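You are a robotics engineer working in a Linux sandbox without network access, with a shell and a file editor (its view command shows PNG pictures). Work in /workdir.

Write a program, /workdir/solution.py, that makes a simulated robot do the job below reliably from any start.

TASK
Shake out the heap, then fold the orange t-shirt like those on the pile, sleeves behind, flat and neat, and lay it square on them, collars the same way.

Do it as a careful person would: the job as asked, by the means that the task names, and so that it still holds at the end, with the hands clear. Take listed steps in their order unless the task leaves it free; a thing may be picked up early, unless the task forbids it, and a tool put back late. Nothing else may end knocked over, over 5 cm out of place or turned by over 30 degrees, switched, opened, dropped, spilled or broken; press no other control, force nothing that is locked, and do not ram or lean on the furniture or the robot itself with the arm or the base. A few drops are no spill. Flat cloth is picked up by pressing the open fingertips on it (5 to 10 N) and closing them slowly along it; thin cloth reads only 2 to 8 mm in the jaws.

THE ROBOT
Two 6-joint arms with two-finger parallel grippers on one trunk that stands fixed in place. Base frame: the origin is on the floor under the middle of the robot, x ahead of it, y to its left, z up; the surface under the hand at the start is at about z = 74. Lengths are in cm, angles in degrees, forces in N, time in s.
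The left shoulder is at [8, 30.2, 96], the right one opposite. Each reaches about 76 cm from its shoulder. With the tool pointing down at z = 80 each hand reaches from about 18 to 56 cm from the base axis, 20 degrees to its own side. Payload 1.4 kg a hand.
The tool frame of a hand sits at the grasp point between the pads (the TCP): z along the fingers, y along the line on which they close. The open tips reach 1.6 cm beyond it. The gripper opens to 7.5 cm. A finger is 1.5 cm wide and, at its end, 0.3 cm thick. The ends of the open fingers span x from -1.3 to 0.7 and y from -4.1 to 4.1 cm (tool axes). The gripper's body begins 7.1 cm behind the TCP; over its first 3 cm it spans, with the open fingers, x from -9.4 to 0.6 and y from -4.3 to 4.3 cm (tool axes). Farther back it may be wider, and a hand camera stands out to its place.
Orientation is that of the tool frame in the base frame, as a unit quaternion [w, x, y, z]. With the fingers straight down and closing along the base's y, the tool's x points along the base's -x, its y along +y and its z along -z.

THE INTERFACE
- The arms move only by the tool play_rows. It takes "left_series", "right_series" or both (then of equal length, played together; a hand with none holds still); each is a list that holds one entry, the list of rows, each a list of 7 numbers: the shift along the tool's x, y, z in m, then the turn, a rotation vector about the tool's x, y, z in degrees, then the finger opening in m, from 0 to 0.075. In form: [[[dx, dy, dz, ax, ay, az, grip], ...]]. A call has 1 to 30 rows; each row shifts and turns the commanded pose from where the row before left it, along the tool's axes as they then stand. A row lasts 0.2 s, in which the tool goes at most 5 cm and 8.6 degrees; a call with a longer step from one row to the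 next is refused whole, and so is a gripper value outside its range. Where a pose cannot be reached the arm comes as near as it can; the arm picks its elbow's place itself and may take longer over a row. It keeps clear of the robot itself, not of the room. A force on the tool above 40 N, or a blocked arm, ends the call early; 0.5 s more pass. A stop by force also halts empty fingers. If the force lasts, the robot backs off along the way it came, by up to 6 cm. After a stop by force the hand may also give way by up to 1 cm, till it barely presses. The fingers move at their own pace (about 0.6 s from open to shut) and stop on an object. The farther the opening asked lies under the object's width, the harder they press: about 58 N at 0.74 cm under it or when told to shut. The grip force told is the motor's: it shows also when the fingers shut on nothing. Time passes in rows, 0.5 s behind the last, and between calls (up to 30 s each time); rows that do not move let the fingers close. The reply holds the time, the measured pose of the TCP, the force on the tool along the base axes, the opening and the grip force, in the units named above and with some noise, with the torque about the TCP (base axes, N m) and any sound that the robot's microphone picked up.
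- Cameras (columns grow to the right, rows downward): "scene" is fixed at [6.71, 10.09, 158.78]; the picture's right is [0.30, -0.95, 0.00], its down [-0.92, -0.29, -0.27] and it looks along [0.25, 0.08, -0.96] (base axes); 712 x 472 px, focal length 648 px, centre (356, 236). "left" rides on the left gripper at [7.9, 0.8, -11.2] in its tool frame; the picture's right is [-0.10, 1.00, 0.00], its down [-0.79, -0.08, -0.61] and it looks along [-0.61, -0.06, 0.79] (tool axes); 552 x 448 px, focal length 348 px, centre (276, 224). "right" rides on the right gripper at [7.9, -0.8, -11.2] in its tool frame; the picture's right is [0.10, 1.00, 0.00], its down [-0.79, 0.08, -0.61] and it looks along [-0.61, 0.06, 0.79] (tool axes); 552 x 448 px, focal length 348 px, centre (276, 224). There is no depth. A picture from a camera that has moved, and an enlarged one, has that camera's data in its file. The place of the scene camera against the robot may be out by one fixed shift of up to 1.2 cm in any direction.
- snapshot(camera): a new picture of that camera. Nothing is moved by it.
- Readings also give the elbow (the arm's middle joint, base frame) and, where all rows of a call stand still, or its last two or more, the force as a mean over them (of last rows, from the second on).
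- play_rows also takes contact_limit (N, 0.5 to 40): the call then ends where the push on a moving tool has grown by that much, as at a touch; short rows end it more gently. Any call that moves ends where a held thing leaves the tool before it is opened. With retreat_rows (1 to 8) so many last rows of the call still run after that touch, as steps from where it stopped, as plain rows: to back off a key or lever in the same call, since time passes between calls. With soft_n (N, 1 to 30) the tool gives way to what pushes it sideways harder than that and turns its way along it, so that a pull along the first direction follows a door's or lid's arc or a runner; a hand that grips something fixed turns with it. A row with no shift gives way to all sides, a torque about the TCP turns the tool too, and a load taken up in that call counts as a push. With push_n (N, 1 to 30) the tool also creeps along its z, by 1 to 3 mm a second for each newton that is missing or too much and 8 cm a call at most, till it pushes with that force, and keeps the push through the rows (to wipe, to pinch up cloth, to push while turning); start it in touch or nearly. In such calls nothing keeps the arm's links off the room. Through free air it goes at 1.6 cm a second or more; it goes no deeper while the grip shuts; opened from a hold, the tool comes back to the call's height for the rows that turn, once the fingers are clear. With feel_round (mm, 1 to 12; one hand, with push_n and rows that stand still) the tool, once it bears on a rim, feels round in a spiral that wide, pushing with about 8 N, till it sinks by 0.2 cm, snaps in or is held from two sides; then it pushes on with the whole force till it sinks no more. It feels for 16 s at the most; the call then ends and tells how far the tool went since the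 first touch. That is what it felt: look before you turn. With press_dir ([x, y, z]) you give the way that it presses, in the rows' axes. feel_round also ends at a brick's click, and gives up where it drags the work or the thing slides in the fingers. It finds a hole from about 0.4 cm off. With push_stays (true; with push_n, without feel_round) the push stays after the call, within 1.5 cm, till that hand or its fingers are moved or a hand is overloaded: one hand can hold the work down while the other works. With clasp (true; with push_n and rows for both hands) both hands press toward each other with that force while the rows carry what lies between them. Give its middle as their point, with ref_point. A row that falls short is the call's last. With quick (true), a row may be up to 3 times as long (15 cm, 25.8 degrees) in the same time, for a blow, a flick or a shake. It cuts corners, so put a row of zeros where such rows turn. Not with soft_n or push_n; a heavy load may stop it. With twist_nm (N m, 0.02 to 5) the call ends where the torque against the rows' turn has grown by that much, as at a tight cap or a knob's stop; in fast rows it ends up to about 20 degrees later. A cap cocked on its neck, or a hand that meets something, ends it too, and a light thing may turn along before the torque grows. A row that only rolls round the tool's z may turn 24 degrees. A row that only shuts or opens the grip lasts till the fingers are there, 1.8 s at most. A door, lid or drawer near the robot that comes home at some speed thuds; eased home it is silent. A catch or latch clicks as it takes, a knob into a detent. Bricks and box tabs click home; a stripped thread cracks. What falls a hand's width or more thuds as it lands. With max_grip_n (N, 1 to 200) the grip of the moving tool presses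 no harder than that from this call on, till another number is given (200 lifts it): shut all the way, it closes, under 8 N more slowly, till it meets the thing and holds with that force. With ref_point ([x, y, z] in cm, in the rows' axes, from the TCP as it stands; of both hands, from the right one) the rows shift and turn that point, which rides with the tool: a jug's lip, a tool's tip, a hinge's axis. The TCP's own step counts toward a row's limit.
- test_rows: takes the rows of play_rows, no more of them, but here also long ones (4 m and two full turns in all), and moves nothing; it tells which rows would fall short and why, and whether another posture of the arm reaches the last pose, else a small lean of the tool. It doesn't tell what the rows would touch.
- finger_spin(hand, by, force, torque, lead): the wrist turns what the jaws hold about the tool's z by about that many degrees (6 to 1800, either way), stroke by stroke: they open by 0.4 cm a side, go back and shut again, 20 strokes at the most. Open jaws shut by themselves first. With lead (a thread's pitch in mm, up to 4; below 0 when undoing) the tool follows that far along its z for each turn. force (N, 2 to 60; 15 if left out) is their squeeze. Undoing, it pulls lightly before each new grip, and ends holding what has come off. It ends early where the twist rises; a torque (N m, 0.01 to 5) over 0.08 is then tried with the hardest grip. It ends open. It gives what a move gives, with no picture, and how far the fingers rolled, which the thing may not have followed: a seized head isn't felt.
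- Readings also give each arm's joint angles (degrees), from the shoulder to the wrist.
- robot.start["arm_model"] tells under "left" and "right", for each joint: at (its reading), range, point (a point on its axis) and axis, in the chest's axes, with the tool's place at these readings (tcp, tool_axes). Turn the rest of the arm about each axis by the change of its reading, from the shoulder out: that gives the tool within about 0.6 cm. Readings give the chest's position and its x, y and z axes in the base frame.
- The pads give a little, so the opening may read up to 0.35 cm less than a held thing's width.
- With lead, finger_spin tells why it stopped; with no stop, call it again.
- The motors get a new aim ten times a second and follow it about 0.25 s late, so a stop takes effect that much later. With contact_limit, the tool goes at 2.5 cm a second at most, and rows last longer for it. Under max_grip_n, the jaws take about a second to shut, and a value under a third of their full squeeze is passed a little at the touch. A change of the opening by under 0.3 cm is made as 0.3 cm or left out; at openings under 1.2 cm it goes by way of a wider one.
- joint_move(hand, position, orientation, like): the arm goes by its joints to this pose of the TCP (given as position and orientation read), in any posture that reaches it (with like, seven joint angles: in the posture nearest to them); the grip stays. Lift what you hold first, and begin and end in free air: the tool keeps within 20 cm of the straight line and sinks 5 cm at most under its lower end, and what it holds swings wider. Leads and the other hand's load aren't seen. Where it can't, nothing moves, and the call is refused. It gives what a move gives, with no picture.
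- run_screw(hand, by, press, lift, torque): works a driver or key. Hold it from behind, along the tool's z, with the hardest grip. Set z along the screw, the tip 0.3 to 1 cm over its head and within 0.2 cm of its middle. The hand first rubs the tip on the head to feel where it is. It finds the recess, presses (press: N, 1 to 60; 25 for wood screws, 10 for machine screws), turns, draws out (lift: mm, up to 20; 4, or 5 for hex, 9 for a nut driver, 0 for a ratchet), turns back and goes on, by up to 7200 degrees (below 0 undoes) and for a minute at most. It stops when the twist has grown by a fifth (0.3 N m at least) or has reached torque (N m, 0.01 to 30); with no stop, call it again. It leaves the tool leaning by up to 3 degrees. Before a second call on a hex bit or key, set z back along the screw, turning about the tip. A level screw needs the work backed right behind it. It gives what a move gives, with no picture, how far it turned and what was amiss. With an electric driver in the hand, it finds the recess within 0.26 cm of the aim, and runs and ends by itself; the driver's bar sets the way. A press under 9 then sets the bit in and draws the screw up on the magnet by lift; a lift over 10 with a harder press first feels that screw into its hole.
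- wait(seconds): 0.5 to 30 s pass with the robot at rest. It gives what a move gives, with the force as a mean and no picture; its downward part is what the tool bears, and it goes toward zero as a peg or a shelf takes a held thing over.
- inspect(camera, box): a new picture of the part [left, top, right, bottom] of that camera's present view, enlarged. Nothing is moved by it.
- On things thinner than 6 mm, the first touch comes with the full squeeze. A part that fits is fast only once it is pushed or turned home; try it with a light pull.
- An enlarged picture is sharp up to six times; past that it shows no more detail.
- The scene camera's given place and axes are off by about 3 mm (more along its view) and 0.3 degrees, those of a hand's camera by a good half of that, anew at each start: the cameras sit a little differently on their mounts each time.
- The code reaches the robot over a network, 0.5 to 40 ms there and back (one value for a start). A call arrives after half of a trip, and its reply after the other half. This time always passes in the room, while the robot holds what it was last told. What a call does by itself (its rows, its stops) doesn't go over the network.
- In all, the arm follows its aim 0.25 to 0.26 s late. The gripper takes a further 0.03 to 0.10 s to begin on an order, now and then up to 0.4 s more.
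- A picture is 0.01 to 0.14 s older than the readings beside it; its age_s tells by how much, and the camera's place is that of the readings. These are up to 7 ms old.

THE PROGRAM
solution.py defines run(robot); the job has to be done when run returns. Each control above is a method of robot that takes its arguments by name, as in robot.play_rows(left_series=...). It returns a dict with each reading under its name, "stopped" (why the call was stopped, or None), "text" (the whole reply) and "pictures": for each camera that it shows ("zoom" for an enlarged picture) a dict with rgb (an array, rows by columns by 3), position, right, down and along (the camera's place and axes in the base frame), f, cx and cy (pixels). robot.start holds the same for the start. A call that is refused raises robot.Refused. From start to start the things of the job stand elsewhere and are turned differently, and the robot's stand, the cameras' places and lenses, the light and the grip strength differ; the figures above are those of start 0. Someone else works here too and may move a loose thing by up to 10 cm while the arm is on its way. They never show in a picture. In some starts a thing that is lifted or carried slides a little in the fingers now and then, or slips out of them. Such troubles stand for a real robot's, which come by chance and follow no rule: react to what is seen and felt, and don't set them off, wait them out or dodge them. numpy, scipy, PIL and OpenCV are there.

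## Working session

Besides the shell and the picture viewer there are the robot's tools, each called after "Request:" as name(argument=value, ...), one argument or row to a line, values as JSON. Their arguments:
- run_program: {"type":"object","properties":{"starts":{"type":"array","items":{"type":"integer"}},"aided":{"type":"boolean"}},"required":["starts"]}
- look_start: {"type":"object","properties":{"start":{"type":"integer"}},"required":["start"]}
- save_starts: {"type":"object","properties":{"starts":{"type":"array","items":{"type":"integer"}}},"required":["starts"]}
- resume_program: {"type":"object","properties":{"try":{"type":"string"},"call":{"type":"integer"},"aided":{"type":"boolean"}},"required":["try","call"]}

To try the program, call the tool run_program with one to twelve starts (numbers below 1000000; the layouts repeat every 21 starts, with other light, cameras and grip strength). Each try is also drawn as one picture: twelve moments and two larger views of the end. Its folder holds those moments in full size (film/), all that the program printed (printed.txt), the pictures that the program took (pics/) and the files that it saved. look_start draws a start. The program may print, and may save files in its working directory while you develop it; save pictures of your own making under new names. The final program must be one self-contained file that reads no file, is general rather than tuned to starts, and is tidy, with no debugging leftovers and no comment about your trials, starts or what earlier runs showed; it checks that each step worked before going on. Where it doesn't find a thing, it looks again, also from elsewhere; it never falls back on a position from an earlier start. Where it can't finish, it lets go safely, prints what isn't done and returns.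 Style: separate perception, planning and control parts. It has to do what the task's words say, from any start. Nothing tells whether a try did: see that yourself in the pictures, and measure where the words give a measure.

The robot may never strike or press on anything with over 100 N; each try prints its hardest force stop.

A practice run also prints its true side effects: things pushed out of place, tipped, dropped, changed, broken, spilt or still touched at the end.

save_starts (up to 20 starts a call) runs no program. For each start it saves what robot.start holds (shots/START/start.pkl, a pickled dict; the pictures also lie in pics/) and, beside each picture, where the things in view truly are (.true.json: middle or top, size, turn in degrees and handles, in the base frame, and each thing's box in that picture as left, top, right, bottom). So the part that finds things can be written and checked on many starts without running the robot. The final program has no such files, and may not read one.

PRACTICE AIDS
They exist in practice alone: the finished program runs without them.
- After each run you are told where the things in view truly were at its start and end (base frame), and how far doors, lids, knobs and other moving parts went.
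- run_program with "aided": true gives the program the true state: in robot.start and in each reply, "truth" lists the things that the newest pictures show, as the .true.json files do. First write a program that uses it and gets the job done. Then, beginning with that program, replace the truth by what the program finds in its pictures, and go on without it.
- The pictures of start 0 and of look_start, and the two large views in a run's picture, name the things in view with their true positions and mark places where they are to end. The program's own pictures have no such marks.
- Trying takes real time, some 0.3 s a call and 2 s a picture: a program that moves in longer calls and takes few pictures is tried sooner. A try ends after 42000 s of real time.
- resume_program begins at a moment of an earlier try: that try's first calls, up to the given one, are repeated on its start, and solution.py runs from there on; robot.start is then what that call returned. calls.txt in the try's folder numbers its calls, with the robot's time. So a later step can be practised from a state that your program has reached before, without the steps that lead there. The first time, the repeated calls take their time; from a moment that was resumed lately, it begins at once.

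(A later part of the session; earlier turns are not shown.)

View /workdir/tmp/m.png

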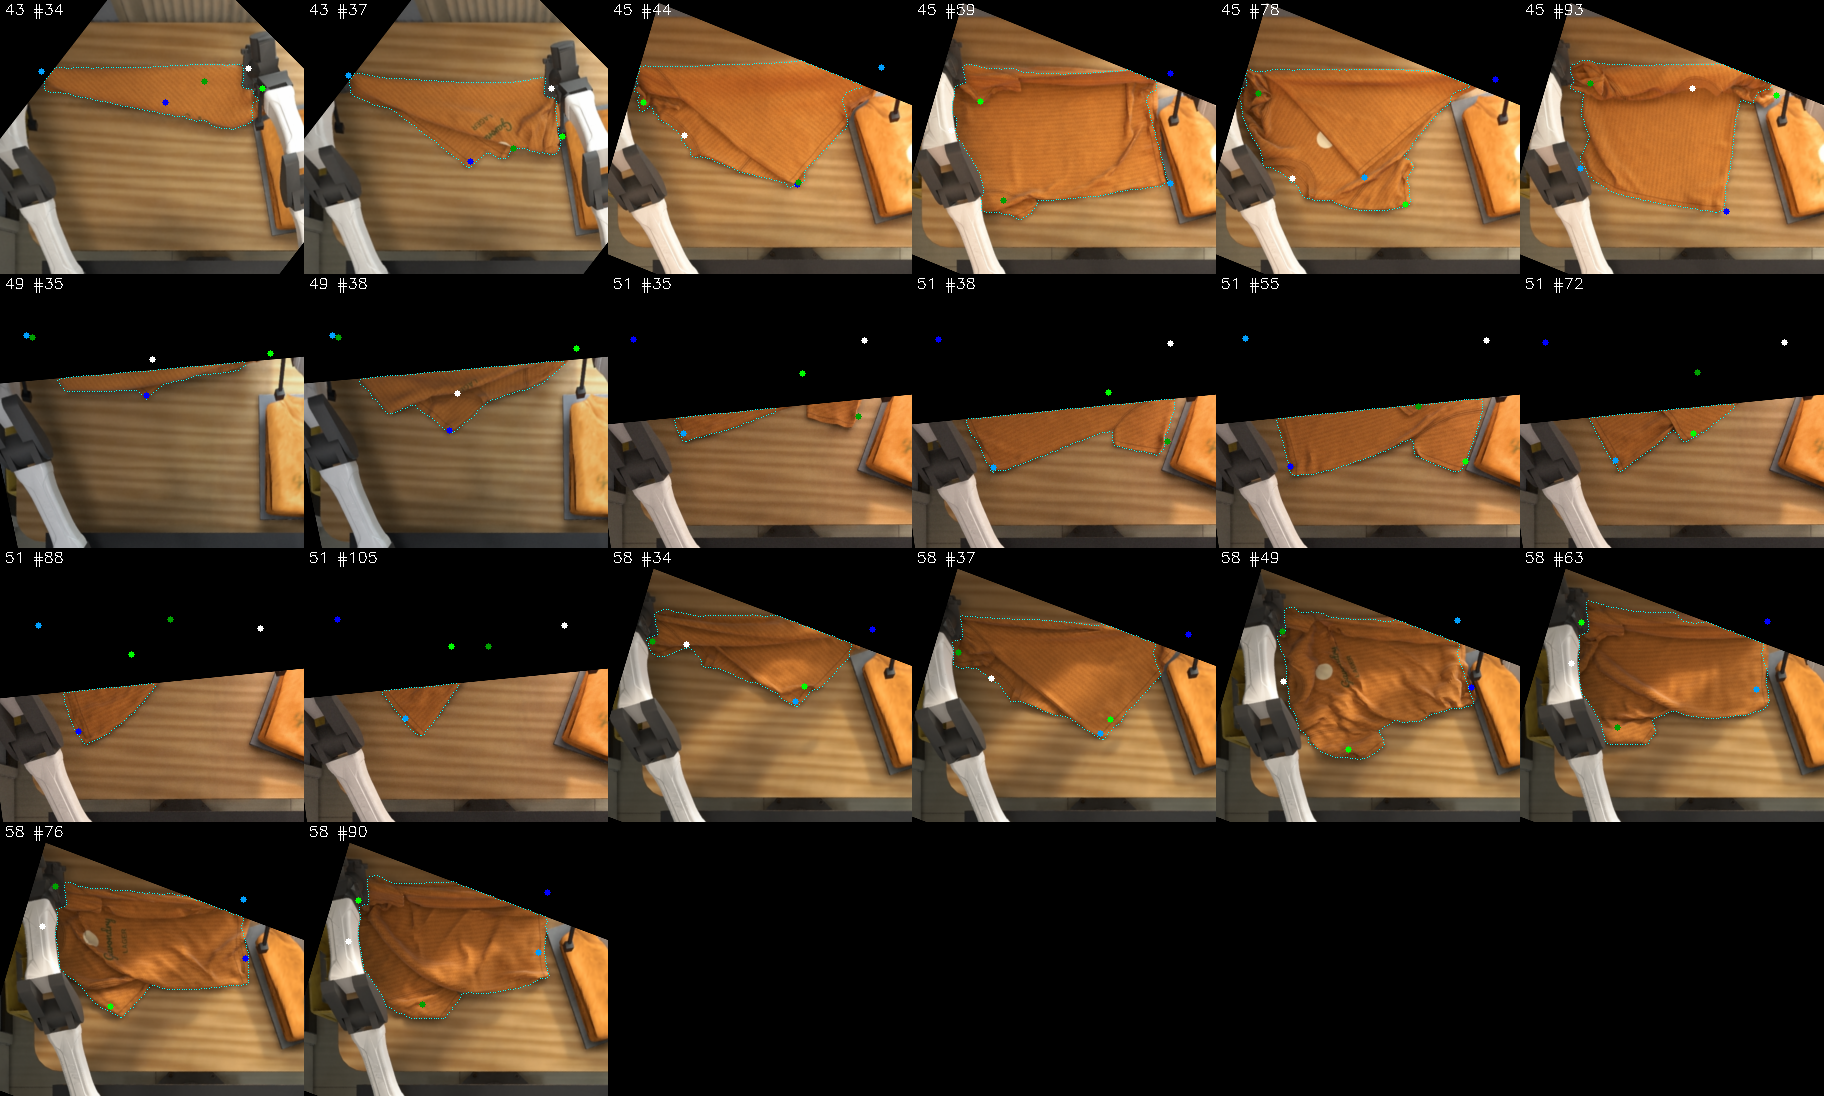

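```bash
cd /workdir && ls . src dev && wc -l src/*.py && cat build.py && cat src/a_head.py src/b_kinematics.py
```

```text
.:
build.py
dev
pics
runs
shots
solution.py
src
start0
tmp

dev:
__pycache__
arm.py
chain.py
ctl.py
dry.sh
e10.py
e7.py
e9.py
flingopt.py
hooks.py
kin.py
mock.py
mont.py
mot.py
off.py
sheet.py
sol.py
t_a.py
t_k.py
t_pile.py
top.py
top2.py

src:
a_head.py
b_kinematics.py
c_perception.py
c_shirt.py
d_planning.py
e_control.py
f_task.py
   98 src/a_head.py
  145 src/b_kinematics.py
  214 src/c_perception.py
  137 src/c_shirt.py
  282 src/d_planning.py
  188 src/e_control.py
  202 src/f_task.py
 1266 total
"""python3 build.py [dev TAIL | final] -> solution.py ; always writes dev/sol.py (with dev notes) for offline use"""
import glob,sys,re
src='\n\n'.join(open(f).read() for f in sorted(glob.glob('/workdir/src/*.py')))
open('/workdir/dev/sol.py','w').write(src+'\n\ndef note(*a): pass\n')
if sys.argv[1:2]==['final']:
    out='\n'.join(l for l in src.split('\n') if not l.strip().startswith('note('))
    assert 'note(' not in out; compile(out,'s','exec'); open('/workdir/solution.py','w').write(out)
elif sys.argv[1:2]==['dev']:
    open('/workdir/solution.py','w').write(src+'\n\n'+open('/workdir/dev/hooks.py').read()+''.join('\n\n'+open(f).read() for f in sys.argv[2:]))
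"""Shake out a heaped t-shirt, fold it like those on the pile and lay it on them.

Lengths are in cm, angles in degrees and forces in N, all in the robot's base frame.
"""
from collections import namedtuple

import cv2
import numpy as np
from scipy import ndimage
from scipy.optimize import least_squares, minimize
from scipy.spatial.transform import Rotation

LEFT, RIGHT = "left", "right"
SIDES = (LEFT, RIGHT)
SIGN = {LEFT: 1.0, RIGHT: -1.0}
OTHER = {LEFT: RIGHT, RIGHT: LEFT}
UP = np.array([0.0, 0.0, 1.0])

TABLE = 74.0
BOARD_SIZE = np.array([38.0, 31.0])
BOARD_TOP = 75.0
FOLDED_SIZE = np.array([37.2, 28.6])
PILE_TOP = 78.9
HEM_WIDTH = 46.4
SHIRT_LENGTH = 67.5


class Trouble(Exception):
    """A step did not work out."""


def vec(*values):
    return np.array(values, float)


def wrap(angle):
    return (angle + 180) % 360 - 180


def norm(v):
    return np.linalg.norm(v, axis=-1)


def unit(v):
    return v / np.maximum(norm(v), 1e-9)[..., None]


def bearing(v):
    return np.degrees(np.arctan2(v[..., 1], v[..., 0]))


def towards(angle):
    return vec(np.cos(np.radians(angle)), np.sin(np.radians(angle)))


def turned(v, angle):
    return (turn(2, angle)[..., :2, :2] @ v[..., None])[..., 0]


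def at_height(spots, height):
    spots = np.asarray(spots, float)[..., :2]
    return np.concatenate([spots, np.full(spots.shape[:-1] + (1,), height)], -1)


def turn(axis, angle):
    """Rotation matrices about a coordinate axis."""
    a = np.radians(np.asarray(angle, float))
    i, j = (axis + 1) % 3, (axis + 2) % 3
    m = np.zeros(a.shape + (3, 3))
    m[..., axis, axis] = 1
    m[..., i, i] = m[..., j, j] = np.cos(a)
    m[..., j, i], m[..., i, j] = np.sin(a), -np.sin(a)
    return m


def angle_between(a, b):
    return np.degrees(np.arccos(np.clip(((a * b).sum((-1, -2)) - 1) / 2, -1, 1)))


class Place(namedtuple("Place", "origin heading")):
    """A frame on the table top: u runs along the heading, v to its left."""

    @property
    def axes(self):
        return np.stack([towards(self.heading), towards(self.heading + 90)])

    def spot(self, u, v=0.0):
        return self.origin + vec(u, v) @ self.axes

    def local(self, spots):
        return (np.asarray(spots)[..., :2] - self.origin) @ self.axes.T

    def moved(self, u=0.0, v=0.0, angle=0.0):
        return Place(self.spot(u, v), self.heading + angle)

    def outside(self, spots, size):
        """Signed distance from a rectangle of this size round the origin."""
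        return (np.abs(self.local(spots)) - np.asarray(size) / 2).max(-1)
# ------------------------------------------------------------------ kinematics

TIP = 1.6
JOINT_RANGE = np.array([[-148, 173], [-88, 118], [2, 175], [-88, 88], [2, 178], [-118, 118]], float)
JOINT_GIVE = vec(0.72, 0.75, 0.7, 2.8, 4.5, 5.0)  # degrees per N m
JOINT_DRAG = vec(0.2, 1.0, 0.8, 0.7, 0.5, 0.5)  # degrees lost to friction
UPPER_ARM, FOREARM, WRIST_LINK = 26.4, np.hypot(24.5, 6.0), 7.4
FOREARM_BEND = np.degrees(np.arctan2(6.0, 24.5))
WRIST_TO_TCP = vec(4.4, 0.0, 16.63)
LEVEL_TOOL = np.array([[0, 0, 1], [0, 1, 0], [-1, 0, 0]], float)
# Balls (x, y, z, radius in the tool frame) that stand for the hand against fixed things and against the other arm.
HAND_HULL = np.array([[7.9, 0, -11.2, 3.2], [0, 3.8, 1, 1], [0, -3.8, 1, 1], [-1, 3.8, -7, 1.8], [-1, -3.8, -7, 1.8],
                      [-8, 3.5, -8, 1.8], [-8, -3.5, -8, 1.8], [-4.4, 0, -14, 3.8]])
HAND_BALLS = np.array([[9, 0, -12.5, 1], [0, 5, -0.8, 1], [0, -5, -0.8, 1], [-0.5, 5, -7.6, 1], [-0.5, -5, -7.6, 1],
                       [-9.7, 3.9, -6.1, 1.1], [-9.7, -3.9, -6.1, 1.1], [-4.4, 0, -11, 2], [-4.4, 0, -16, 3.4],
                       [3, 0, -11, 0.5]])
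ARM_RADII = np.concatenate([HAND_BALLS[:, 3], [3.5, 6.2, 5, 4, 3.5, 5.1, 5, 5, 5, 5]])


def tool_frame(yaw, pitch, roll=0.0):
    """Tool axes as columns; a pitch of 90 points the fingers straight down."""
    return turn(2, yaw) @ turn(1, pitch) @ LEVEL_TOOL @ turn(2, roll)


def yaw_of(frame):
    return bearing(frame[..., :2, 1]) - 90


def shoulder(side):
    return vec(6.0, 30.0 * SIGN[side], 96.0)


def heading_of(side, point):
    return bearing(np.asarray(point)[..., :2] - shoulder(side)[:2])


def radius_of(side, point):
    return norm(np.asarray(point)[..., :2] - shoulder(side)[:2])


def in_tool(point, frame, offsets):
    return point[..., None, :] + offsets @ np.swapaxes(frame, -1, -2)


def arm_chain(side, q):
    """Shoulder, elbow, wrist, hand and TCP positions and the tool frame for joint angles q."""
    s = -SIGN[side]
    yaw = turn(2, s * q[..., 0])
    root = shoulder(side) + yaw @ vec(2, 0, 0)
    elbow = root + yaw @ turn(1, q[..., 1]) @ vec(0, 0, UPPER_ARM)
    wrist = elbow + yaw @ turn(1, q[..., 1] + q[..., 2] - 90) @ vec(24.5, 0, 6)
    link = yaw @ turn(1, q[..., 1] + q[..., 2] + q[..., 3] - 90)
    hand = wrist + link @ vec(WRIST_LINK, 0, 0)
    frame = link @ turn(2, -s * (q[..., 4] - 90)) @ turn(0, s * q[..., 5]) @ LEVEL_TOOL
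    return np.stack([root, elbow, wrist, hand, hand + frame @ WRIST_TO_TCP], -2), frame


def solve_arm(side, point, frame):
    """Joint angles for a tool pose, and how much farther the arm could stretch."""
    s = -SIGN[side]
    hand = point - frame @ WRIST_TO_TCP - shoulder(side)
    yaw = bearing(hand)
    m = turn(2, -yaw) @ frame @ LEVEL_TOOL.T
    pitch = np.degrees(np.arctan2(-m[..., 2, 0], m[..., 0, 0]))
    swing = np.degrees(np.arcsin(np.clip(m[..., 1, 0], -1, 1)))
    m = turn(2, -swing) @ turn(1, -pitch) @ m
    roll = np.degrees(np.arctan2(m[..., 2, 1], m[..., 1, 1]))
    out = norm(hand[..., :2]) - 2 - WRIST_LINK * np.cos(np.radians(pitch))
    high = hand[..., 2] + WRIST_LINK * np.sin(np.radians(pitch))
    span = np.maximum(np.hypot(out, high), 1e-6)

    def corner(a, b, opposite):
        return np.degrees(np.arccos(np.clip((a ** 2 + b ** 2 - opposite ** 2) / (2 * a * b), -1, 1)))

    q2 = np.degrees(np.arctan2(out, high)) - corner(UPPER_ARM, span, FOREARM)
    q3 = 180 - corner(UPPER_ARM, FOREARM, span) + FOREARM_BEND
    q = np.stack([s * yaw, q2, q3, wrap(pitch - (q2 + q3 - 90)), 90 - s * swing, s * roll], -1)
    return q, UPPER_ARM + FOREARM - span


def margins(side, point, frame):
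    """Room left at each joint limit and to the robot's own body and the table; negative where there is none."""
    q, slack = solve_arm(side, point, frame)
    hull, radius = in_tool(point, frame, HAND_HULL[:, :3]), HAND_HULL[:, 3]
    beyond = np.abs(hull - vec(0, 0, 80.5)) - vec(16.5, 45, 2.5)
    plate = norm(np.maximum(beyond, 0)) + np.minimum(beyond.max(-1), 0) - radius
    off = hull - shoulder(side)
    off[..., 2] = np.maximum(off[..., 2] - 2, 0)
    post = norm(off) - radius - 6.5
    chain, _ = arm_chain(side, q)
    root, bone = chain[..., :1, :], chain[..., 1:2, :] - chain[..., :1, :]
    along = np.clip(((hull - root) * bone).sum(-1, keepdims=True) / UPPER_ARM ** 2, 0, 1)
    upper = norm(hull - root - along * bone) - radius - 4.5
    table = (hull[..., 2] - radius - TABLE)[..., [0, 3, 4, 5, 6, 7]] + vec(0.8, 0, 0, 0, 0, 0)
    gaps = np.stack([slack - 0.7, plate.min(-1) - 0.5, post.min(-1) - 0.5, upper.min(-1) - 0.5, table.min(-1) - 0.3], -1)
    return np.concatenate([np.minimum(q - JOINT_RANGE[:, 0], JOINT_RANGE[:, 1] - q) - 4, 3 * gaps], -1)


def reachable(side, point, frame):
    return margins(side, point, frame).min(-1) > -0.5


def fit_frames(side, points, frames):
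    """Turn each frame as little as it takes to make its point reachable."""
    nudges = np.stack([turn(axis, 1.0) for axis in range(3)])
    for _ in range(30):
        now = margins(side, points, frames)
        short = np.maximum(-now, 0)
        if short.max() < 0.2:
            break
        slope = margins(side, points[:, None], nudges @ frames[:, None]) - now[:, None]
        slope = np.clip(slope, -4, 4) * (short > 0)[:, None]
        step = np.linalg.solve(slope @ np.swapaxes(slope, 1, 2) + 0.01 * np.eye(3), slope @ short[..., None])[..., 0]
        step *= np.minimum(1, 8 / np.maximum(norm(step), 1e-9))[:, None]
        frames = Rotation.from_rotvec(step, degrees=True).as_matrix() @ frames
    return frames


def fit_frame(side, point, frame):
    return fit_frames(side, np.asarray(point, float)[None], frame[None])[0]


def arm_balls(side, point, frame):
    q, _ = solve_arm(side, point, frame)
    chain, _ = arm_chain(side, q)
    root, elbow, wrist = (chain[..., k:k + 1, :] for k in range(3))
    link = turn(2, -SIGN[side] * q[..., 0]) @ turn(1, q[..., 1] + q[..., 2] + q[..., 3] - 90)
    part = np.linspace(0, 1, 5)[:, None]
    return np.concatenate([in_tool(point, frame, HAND_BALLS[:, :3]), wrist + (link @ vec(7.9, 0, 6.7))[..., None, :],
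                           elbow + part * (wrist - elbow), root + part[:4] * (elbow - root)], -2)


def clearance(left, right):
    """Gap between the two arms, each given as (TCP, frame)."""
    a, b = arm_balls(LEFT, *left), arm_balls(RIGHT, *right)
    return (norm(a[..., :, None, :] - b[..., None, :, :]) - ARM_RADII[:, None] - ARM_RADII).min((-1, -2))


def braced(side, point, frame, push):
    """The pose to command so that the soft arm rests at (point, frame) while its tool pushes with that force."""
    q, _ = solve_arm(side, point, frame)
    moved = arm_chain(side, q + 0.01 * np.eye(6))[0][:, -1] - arm_chain(side, q)[0][-1]
    torque = moved @ push / np.radians(1.0)
    chain, frame = arm_chain(side, q + JOINT_GIVE * torque + JOINT_DRAG * np.tanh(torque / 0.2))
    return chain[-1], frame
```

```bash
cd /workdir && cat src/c_perception.py src/c_shirt.py
```

```text
# ------------------------------------------------------------------ perception

CELL = 0.25
GRID = np.stack(np.meshgrid(np.arange(0, 105, CELL), np.arange(-100, 70, CELL), indexing="ij"), -1)
WORK_AREA = np.stack(np.mgrid[27:80, -55:48], -1).astype(float)
USUAL_WOOD = vec(0.26, 0.42)
FINGER_OUTLINE = np.array([[0.9, -0.2, 2.1], [0.9, 0.7, 2.1], [-1.4, -0.2, 2.1], [-1.4, 0.7, 2.1],
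                           [0.9, -0.2, -7.5], [0.9, 3.0, -7.5], [0.9, 2.9, -4.0], [-3.0, 2.9, -4.0]])
PALM_OUTLINE = np.array([[x, y, z] for x in (-6.0, 1.2) for y in (-5.3, 5.3) for z in (-6.9, -10.0)])


def blur(image, sigma):
    return cv2.GaussianBlur(image.astype(np.float32), (0, 0), sigma)


def ramp(value, low, high):
    return np.clip((value - low) / (high - low), 0, 1)


def disc(radius):
    size = 2 * int(round(radius / CELL)) + 1
    return cv2.getStructuringElement(cv2.MORPH_ELLIPSE, (size, size))


def glare(rays):
    """How much a ray's slant toward the light behind the table may wash colours out (0 to 1)."""
    return ramp(rays[..., 0] / np.maximum(-rays[..., 2], 1e-6), 0.3, 0.75)


class View:
    """One picture with its camera, and for each pixel how much it looks like cloth, wood or neither."""

    def __init__(self, picture, hand=None, wood_colour=None):
        self.origin = vec(*picture["position"])
        self.axes = np.array([picture["right"], picture["down"], picture["along"]], float)
        self.focal, self.centre = picture["f"], vec(picture["cx"], picture["cy"]) - 0.5
        self.hand = hand
        self.rgb = blur(np.asarray(picture["rgb"]), 0.9)
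        self.free = np.ones(self.rgb.shape[:2], np.float32)
        if hand is not None:
            self._hide_gripper(*hand)
        red, green, blue = np.moveaxis(np.log(self.rgb + 14), -1, 0)
        self.shade, self.tint = green, np.stack([red - green, green - blue], -1)
        self.wood_colour = self._find_wood_colour() if wood_colour is None else wood_colour
        self._classify(USUAL_WOOD if self.wood_colour is None else self.wood_colour)

    def _hide_gripper(self, point, frame, gap):
        fingers = [(FINGER_OUTLINE + vec(0, gap / 2, 0)) * vec(1, sign, 1) for sign in (1, -1)]
        for outline in fingers + [PALM_OUTLINE]:
            pixels = np.clip(self.project(in_tool(point, frame, outline)), -2e4, 2e4)
            cv2.fillConvexPoly(self.free, cv2.convexHull(pixels.astype(np.int32)), 0)

    def _find_wood_colour(self):
        """The table's tint under this camera's cast: the least red of the warm colours in the work area."""
        points = at_height(WORK_AREA, TABLE)
        rgb, tint = self.sample(self.rgb, points), self.sample(self.tint, points)
        tint = tint[(self.sample(self.free, points) > 0.9) & (self.steepness(points) > 0.6) & (rgb[..., 0] < 235)
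                    & (rgb[..., 1] > 50) & (tint[..., 0] > 0.11) & (tint[..., 1] > 0.22)]
        if len(tint) < 200:
            return None
        return np.median(tint[tint[:, 0] < np.percentile(tint[:, 0], 20) + 0.1], 0)

    def _classify(self, wood_colour):
        """Cloth is redder than the wood round it; where the red is burnt out, it is still the yellower of the two."""
        red, green = self.rgb[..., 0], self.rgb[..., 1]
        reddish, yellowish = np.moveaxis(self.tint - wood_colour.astype(np.float32), -1, 0)
        self.burnt = ramp(red, 225, 248)
        by_red = reddish - 0.15 * yellowish + 0.03 * ramp(green, 110, 160)
        by_yellow = yellowish + 0.16 * ramp(green, 160, 225) - 0.05
        orange = by_red + self.burnt * (by_yellow - by_red)
        warm = ramp(np.minimum(reddish + 0.3 * self.burnt + 0.14, yellowish + 0.24), -0.03, 0.03)
        legible = self.free * ramp(red, 25, 45) * ramp(green, 240, 195)
        orange = ramp(orange - self._wood_limit(orange, warm * self.free), -0.03, 0.03)
        self.cloth, self.wood, self.grey = legible * warm * orange, legible * warm * (1 - orange), legible * (1 - warm)
        self.ink = legible * ramp(reddish, -0.1, -0.25) * ramp(yellowish, -0.2, -0.1) * (1 - self.burnt)

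    def _wood_limit(self, orange, warm):
        """For each pixel how orange wood may be there, judged from the surfaces nearby that have a grain."""
        points, cell = at_height(GRID[::2, ::2], TABLE), 2 * CELL
        warm = (self.sample(warm, points) > 0.7) * (self.steepness(points) > 0.45)
        orange, blue = self.sample(blur(orange, 1.0), points), self.sample(np.log(blur(self.rgb[..., 2], 1.0) + 14), points)

        def mean(values, radius):
            return blur(values * warm, radius / cell) / (blur(warm, radius / cell) + 1e-4)

        dx, dy = np.gradient(mean(blue, 0.5) - mean(blue, 1.3))
        scale = 1 / np.maximum(dx ** 2 + dy ** 2, 0.012 ** 2)
        grain = np.hypot(mean(scale * (dx ** 2 - dy ** 2), 2.0), mean(scale * 2 * dx * dy, 2.0))
        weight = warm * ramp(grain, 0.6, 0.85) * ramp(orange, 0.17, 0.11)
        for _ in range(2):
            total, count = (blur(values, 3 / cell) + 0.3 * blur(values, 10 / cell) for values in (orange * weight, weight))
            level = total / (count + 0.01)
            weight = weight * ramp(orange - level, 0.1, 0.05)
        spread = np.sqrt(blur(weight * (orange - level) ** 2, 5 / cell) / (blur(weight, 5 / cell) + 0.01))
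        limit = level + 0.04 + (0.025 + 1.8 * spread) * ramp(grain, 0.4, 0.85) + 0.04 * ramp(count, 0.03, 0.0)
        corners = np.float32([[0, 0], [1, 0], [1, 1], [0, 1]]) * 40 + (160, 120)
        spots = points[corners[:, 1].astype(int), corners[:, 0].astype(int)]
        local = (spots - self.origin) @ self.axes.T
        mapping = cv2.getPerspectiveTransform(np.float32(corners), np.float32(self.centre + self.focal * local[:, :2] / local[:, 2:]))
        return cv2.warpPerspective(np.float32(limit), mapping, self.free.shape[::-1], borderValue=0.1)

    def burnt_box(self):
        """The part of the picture in which the work area is overexposed, if there is much of it."""
        points = at_height(WORK_AREA, TABLE)
        burnt = (self.sample(self.free * (self.rgb[..., 1] > 190) * self.burnt, points) > 0.5) & (self.steepness(points) > 0.65)
        if burnt.sum() < 250:
            return None
        low, high = np.percentile(self.project(points[burnt]), [1, 99], axis=0)
        size = vec(*self.free.shape[::-1])
        half = np.maximum((high - low) / 2 + 10, size / 6)
        return [int(edge) for edge in np.clip([(low + high) / 2 - half, (low + high) / 2 + half], 0, size).ravel()]

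    def project(self, points):
        local = (points - self.origin) @ self.axes.T
        return self.centre + self.focal * local[..., :2] / np.maximum(local[..., 2:], 0.1)

    def sample(self, image, points):
        """The image's values at a 2-D array of points; 0 outside the picture."""
        pixels = self.project(points).astype(np.float32)
        return cv2.remap(image.astype(np.float32, copy=False), pixels, None, cv2.INTER_LINEAR)

    def through(self, points, height):
        """Where the rays to these points cross another height."""
        rays = points - self.origin
        return self.origin + rays * ((height - self.origin[2]) / rays[..., 2:])

    def steepness(self, points):
        return -unit(points - self.origin)[..., 2]

    def evidence(self, points):
        """Cloth, wood and grey at a 2-D array of points, each weighted by how far this view can be trusted there."""
        trust = ramp(self.steepness(points), 0.5, 0.75) * (1.0 if self.hand is None else 0.4)
        pale = trust * (1 - 0.8 * glare(points - self.origin))
        return np.array([trust * self.sample(self.cloth, points), pale * self.sample(self.wood, points),
                         pale * self.sample(self.grey, points)])

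    def off_pile(self, points, pile, size, low, high):
        """How far the rays to these points pass by a block on the pile's place."""
        return np.min([pile.outside(self.through(points, height), size) for height in np.linspace(low, high, 3)], 0)


def pile_misfit(samples, pile, softness):
    """How badly a pile at this place explains the sampled colours."""
    total = 0.0
    for view, points, cloth, wood, grey in samples:
        shirts = ramp(view.off_pile(points, pile, FOLDED_SIZE + 0.2, BOARD_TOP + 0.7, PILE_TOP - 0.6), softness, -softness)
        rim = ramp(view.off_pile(points, pile, BOARD_SIZE, TABLE, BOARD_TOP), softness, -softness) * (1 - shirts)
        total += shirts @ (wood - cloth) + rim @ (wood - 0.5 * grey)
    return total


def cloth_vote(views, points):
    """From 1 where the views agree on cloth to -1 where they agree on wood; 0 where neither is seen."""
    cloth, wood, _ = sum(view.evidence(points) for view in views)
    return (cloth - wood) / (cloth + wood + 0.05)


def pile_candidates(views):
    """The best rough place for a rectangle of the pile's size, and the best one that lies across it."""
    points = at_height(GRID[::4, ::4], PILE_TOP - 1)
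    score = cloth_vote(views, points).astype(np.float32)
    offsets = np.stack(np.mgrid[-30:31, -30:31], -1)
    found = []
    for heading in range(-90, 90, 6):
        gap = Place(vec(0, 0), heading).outside(offsets, FOLDED_SIZE)
        match = cv2.filter2D(score, -1, (gap < -0.5) - 0.4 * ((gap > 1) & (gap < 5)), borderType=cv2.BORDER_CONSTANT)
        found.append((match.max(), Place(points.reshape(-1, 3)[match.argmax(), :2], heading)))
    best = max(found, key=lambda item: item[0])[1]
    across = [item for item in found if abs(wrap(2 * (item[1].heading - best.heading))) > 130]
    return [best, max(across, key=lambda item: item[0])[1]]


def fit_pile(views, pile):
    """Refine the pile's place."""
    for reach, softness, stride in ((8, 2.0, 4), (4.5, 0.5, 2)):
        points = at_height(GRID[::stride, ::stride], PILE_TOP - 2)
        points = points[np.abs(pile.outside(points, FOLDED_SIZE + 2)) < reach][None]
        samples = []
        for view in views:
            colours = view.evidence(points)[:, 0]
            seen = colours.sum(0) > 0.02
            samples.append((view, points[0, seen], *colours[:, seen]))
        simplex = softness * np.vstack([np.zeros(3), np.diag([1.0, 1.0, 3.0])])
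        fit = minimize(lambda p: pile_misfit(samples, pile.moved(*p), softness) + 0.02 * p @ p, np.zeros(3),
                       method="Nelder-Mead", options={"initial_simplex": simplex, "xatol": 0.05, "fatol": 0.5})
        pile = pile.moved(*fit.x)
    return pile


def lettering(views, pile):
    """How much the tint varies where the pile's print would be."""
    points = at_height([[pile.spot(u, v) for v in np.arange(-7, 7, 0.3)] for u in np.arange(-11, -4, 0.3)], PILE_TOP)
    spreads, weights = [], []
    for view in views:
        seen = view.sample(view.cloth + view.wood, points) > 0.5
        spreads.append(np.abs(np.diff(view.sample(view.tint[..., 0], points)[::3], axis=0))[seen[:-3:3] & seen[3::3]].sum())
        weights.append(seen.sum() / 3)
    return sum(spreads) / (sum(weights) + 1)


def find_pile(views, guess=None):
    """The pile's place, heading toward its collars, and how much of its rim was seen to fit (0 to 1)."""
    points = GRID[::2, ::2]
    fits = []
    for start in [guess] if guess else pile_candidates(views):
        pile = fit_pile(views, start)
        rim = at_height(points[np.abs(pile.outside(points, FOLDED_SIZE) + 2.5) < 1], PILE_TOP)
        round_it = at_height(points[np.abs(pile.outside(points, BOARD_SIZE) - 3) < 1], TABLE)
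        fits.append(((cloth_vote(views, rim[None]) > 0).mean() * (cloth_vote(views, round_it[None]) < -0.2).mean() ** 0.5, pile))
    quality, pile = max(fits, key=lambda fit: fit[0])
    if guess is None:
        note("lettering", 100 * lettering(views, pile), 100 * lettering(views, pile.moved(angle=180)))
        pile = pile.moved(angle=180 * (lettering(views, pile.moved(angle=180)) > 1.5 * lettering(views, pile)))
    return Place(pile.origin, wrap(pile.heading)), quality
HALO = 0.6  # how far an outline lies outside the cloth's true edge


def near_edge(views):
    """How far ahead the table begins in front of the robot."""
    points = at_height(np.stack(np.mgrid[8:32:0.5, -8:44:2], -1), TABLE)
    cloth, wood, grey = sum(view.evidence(points) for view in views)
    return np.median(points[np.cumsum(cloth + wood - grey, 0).argmin(0), 0, 0])


def find_dot(views, near, height):
    """The middle of the pale disc that is printed on the shirt's chest, if it shows near this spot."""
    offsets = np.stack(np.mgrid[-32:33, -32:33], -1) * 0.5
    points, radius = at_height(near + offsets, height), norm(offsets[22:-22, 22:-22])
    core, ring = (np.float32(part / part.sum()) for part in (radius < 2.4, (radius > 3.5) & (radius < 4.8)))
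    found = []
    for view in views:
        blue, cloth, free = (view.sample(image, points) for image in (np.log(view.rgb[..., 2] + 14), view.cloth, view.free))
        inside, round_it = (cv2.filter2D(blue * free, -1, part) / (cv2.filter2D(free, -1, part) + 1e-3) for part in (core, ring))
        score = ((inside - round_it) * (cv2.filter2D(cloth, -1, ring) > 0.4) * (cv2.filter2D(free, -1, core) > 0.9)
                 * (view.steepness(points) > 0.45) * (norm(offsets) < 11))
        note("dot", score.max(), points.reshape(-1, 3)[score.argmax()])
        if score.max() > 0.55:
            found.append(points[score > 0.85 * score.max()].mean(0)[:2])
    return np.median(found, 0) if found else None


def knit_heading(view, near, height):
    """The way in which the knit's ribs, and so the shirt's length, run round a place; None if they don't show."""
    offsets = np.stack(np.mgrid[-60:61, -60:61], -1) * 0.2
    points = at_height(near.origin + offsets, height)
    weight = (cv2.erode(view.sample(view.cloth, points), np.ones((5, 5))) > 0.6) * ramp(norm(offsets), 12, 6)
    shade = view.sample(view.shade, points)
    spectrum = np.abs(np.fft.fft2(np.clip(shade - blur(shade, 4), -0.04, 0.04) * weight, (1024, 1024)))
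    headings = near.heading + np.arange(-25, 25.1, 0.5)
    waves = towards(headings + 90)[..., None] / np.arange(1.1, 1.45, 0.02) * 0.2 * 1024
    strength = spectrum[tuple(waves.round().astype(int))].max(1)
    note("knit", headings[strength.argmax()], strength.max() / (np.median(strength) + 1e-9))
    return headings[strength.argmax()] if strength.max() > 4 * np.median(strength) else None


def straight_line(along, across):
    """Offset and slant of the line that most of these points follow, and how far they stray from it."""
    fit = least_squares(lambda p: across - p[0] - p[1] * along, (np.median(across), 0.0), loss="cauchy", f_scale=0.5)
    return fit.x[0], np.degrees(np.arctan(fit.x[1])), np.percentile(np.abs(fit.fun), 85)


class Outline:
    """The patch that the loose shirt covers, seen from above at some height."""

    def __init__(self, views, pile, height=TABLE + 0.6):
        points, self.views = at_height(GRID, height), views
        cloth, other = np.zeros((2,) + GRID.shape[:2])
        for view in views:
            colours = view.evidence(points) * (view.off_pile(points, pile, FOLDED_SIZE + 2.5, BOARD_TOP, PILE_TOP) > 0)
            cloth, other = cloth + colours[0], other + colours[1] + 0.5 * colours[2]
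        self.seen = cloth + other > 0.15
        mask = np.uint8(self.seen & (blur(cloth - other, 0.3 / CELL) > 0))
        mask = cv2.morphologyEx(cv2.morphologyEx(mask, cv2.MORPH_OPEN, disc(0.75)), cv2.MORPH_CLOSE, disc(0.75))
        labels, count = ndimage.label(mask)
        sizes = np.bincount(labels[(GRID[..., 0] > 16) & (GRID[..., 0] < 75)], minlength=count + 1)[1:]
        if not count or sizes.max() * CELL ** 2 < 40:
            raise Trouble("the shirt is not in sight")
        self.mask = ndimage.binary_fill_holes(labels == sizes.argmax() + 1)
        self.spots = GRID[self.mask]
        contour = max(cv2.findContours(np.uint8(self.mask), cv2.RETR_EXTERNAL, cv2.CHAIN_APPROX_NONE)[0], key=len)[:, 0]
        self.rim = GRID[contour[:, 1], contour[:, 0]]
        note("outline", self)

    def inward(self, spot, radius=6.0):
        """The direction in which the cloth lies from a spot on its rim."""
        return unit(self.spots[norm(self.spots - spot) < radius].mean(0) - spot)

    def tip(self, direction, near=None):
        """The point of the cloth that juts out farthest in a direction; with near, within a hand's breadth of that."""
        rim = self.rim if near is None else self.rim[norm(self.rim - near) < 7]
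        if not len(rim):
            raise Trouble("a corner of the shirt is not where it was put")
        reach = rim @ direction
        front = rim[reach > reach.max() - 0.4]
        return front[norm(front - np.median(front, 0)).argmin()]

    def hem(self):
        """The two ends, left one first, of a straight edge of the hem's length that faces the robot, or None."""
        front = self.rim[self.rim[:, 0] < self.rim[:, 0].min() + 24]
        best, least = None, 1.0
        for slant in range(-30, 31, 5):
            place = Place(vec(0, 0), slant)
            u, v = place.local(front).T
            near = u < u.min() + 9
            left, right = (front[near][(SIGN[side] * 0.8 * v - u)[near].argmax()] for side in SIDES)
            place, width = Place((left + right) / 2, bearing(left - right) - 90), norm(left - right)
            u, v = place.local(self.spots).T
            edge = np.array([u[np.abs(v - part * width) < 1].min(initial=9) for part in np.linspace(-0.45, 0.45, 15)])
            body = np.mean([np.ptp(v[np.abs(u - depth) < 0.5]) if (np.abs(u - depth) < 0.5).any() else 0 for depth in (5, 10)])
            misfit = max(abs(width - 44) / 7, np.abs(edge).max() / 4.5, abs(body - width) / 8)
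            if misfit < least:
                best, least = (left, right), misfit
        note("hem", best, least)
        return best

    def ends(self, place, lines):
        """Where the cloth begins and ends along a place's axis, on lines at these distances to its left."""
        u, v = place.local(self.spots).T
        strips = [u[np.abs(v - line) < 0.5] for line in lines]
        if not all(len(strip) for strip in strips):
            raise Trouble("the shirt does not lie where it was put")
        return np.array([(strip.min() + HALO, strip.max() - HALO) for strip in strips]).T

    def sides(self, place, lines):
        """The cloth's right and left edges on lines across a place's axis."""
        return self.ends(place.moved(angle=90), -np.asarray(lines))

    def body(self, place):
        """For a shirt spread out from this place: its frame at the middle of the hem, and its width if it lies flat."""
        lines = np.arange(5.0, 33)
        for _ in range(2):
            right, left = self.sides(place, lines)
            offset, slant, _ = straight_line(lines, (left + right) / 2)
            place = place.moved(0, offset, slant)
        hem = self.ends(place, np.linspace(-18, 18, 13))[0]
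        right, left = self.sides(place, lines)
        width = np.median((left - right)[-9:])
        note("body", place, width, np.percentile(left - right, 15), np.round(hem, 1), np.round(right[::3], 1), np.round(left[::3], 1))
        flat = abs(width - HEM_WIDTH) < 2 and np.percentile(left - right, 15) > HEM_WIDTH - 4 and np.ptp(np.sort(hem)[2:-2]) < 4
        return place.moved(np.median(hem), np.median((left + right)[-9:]) / 2), width if flat else None

    def top_half(self, place, dot):
        """For a shirt folded across: its frame, from the middle of the fold toward the collar, and its length."""
        lines = np.linspace(-18, 18, 19)
        offset, slant, stray = straight_line(lines, self.ends(place, lines)[0])
        place = place.moved(offset, 0, -slant)
        right, left = np.median(self.sides(place, np.arange(2.0, 6)), 1)
        place = place.moved(0, (left + right) / 2)
        far = self.ends(place, lines)[1]
        note("top", place, stray, left - right, place.local(dot), np.round(far, 1))
        return place, far[4:-4].max()
```

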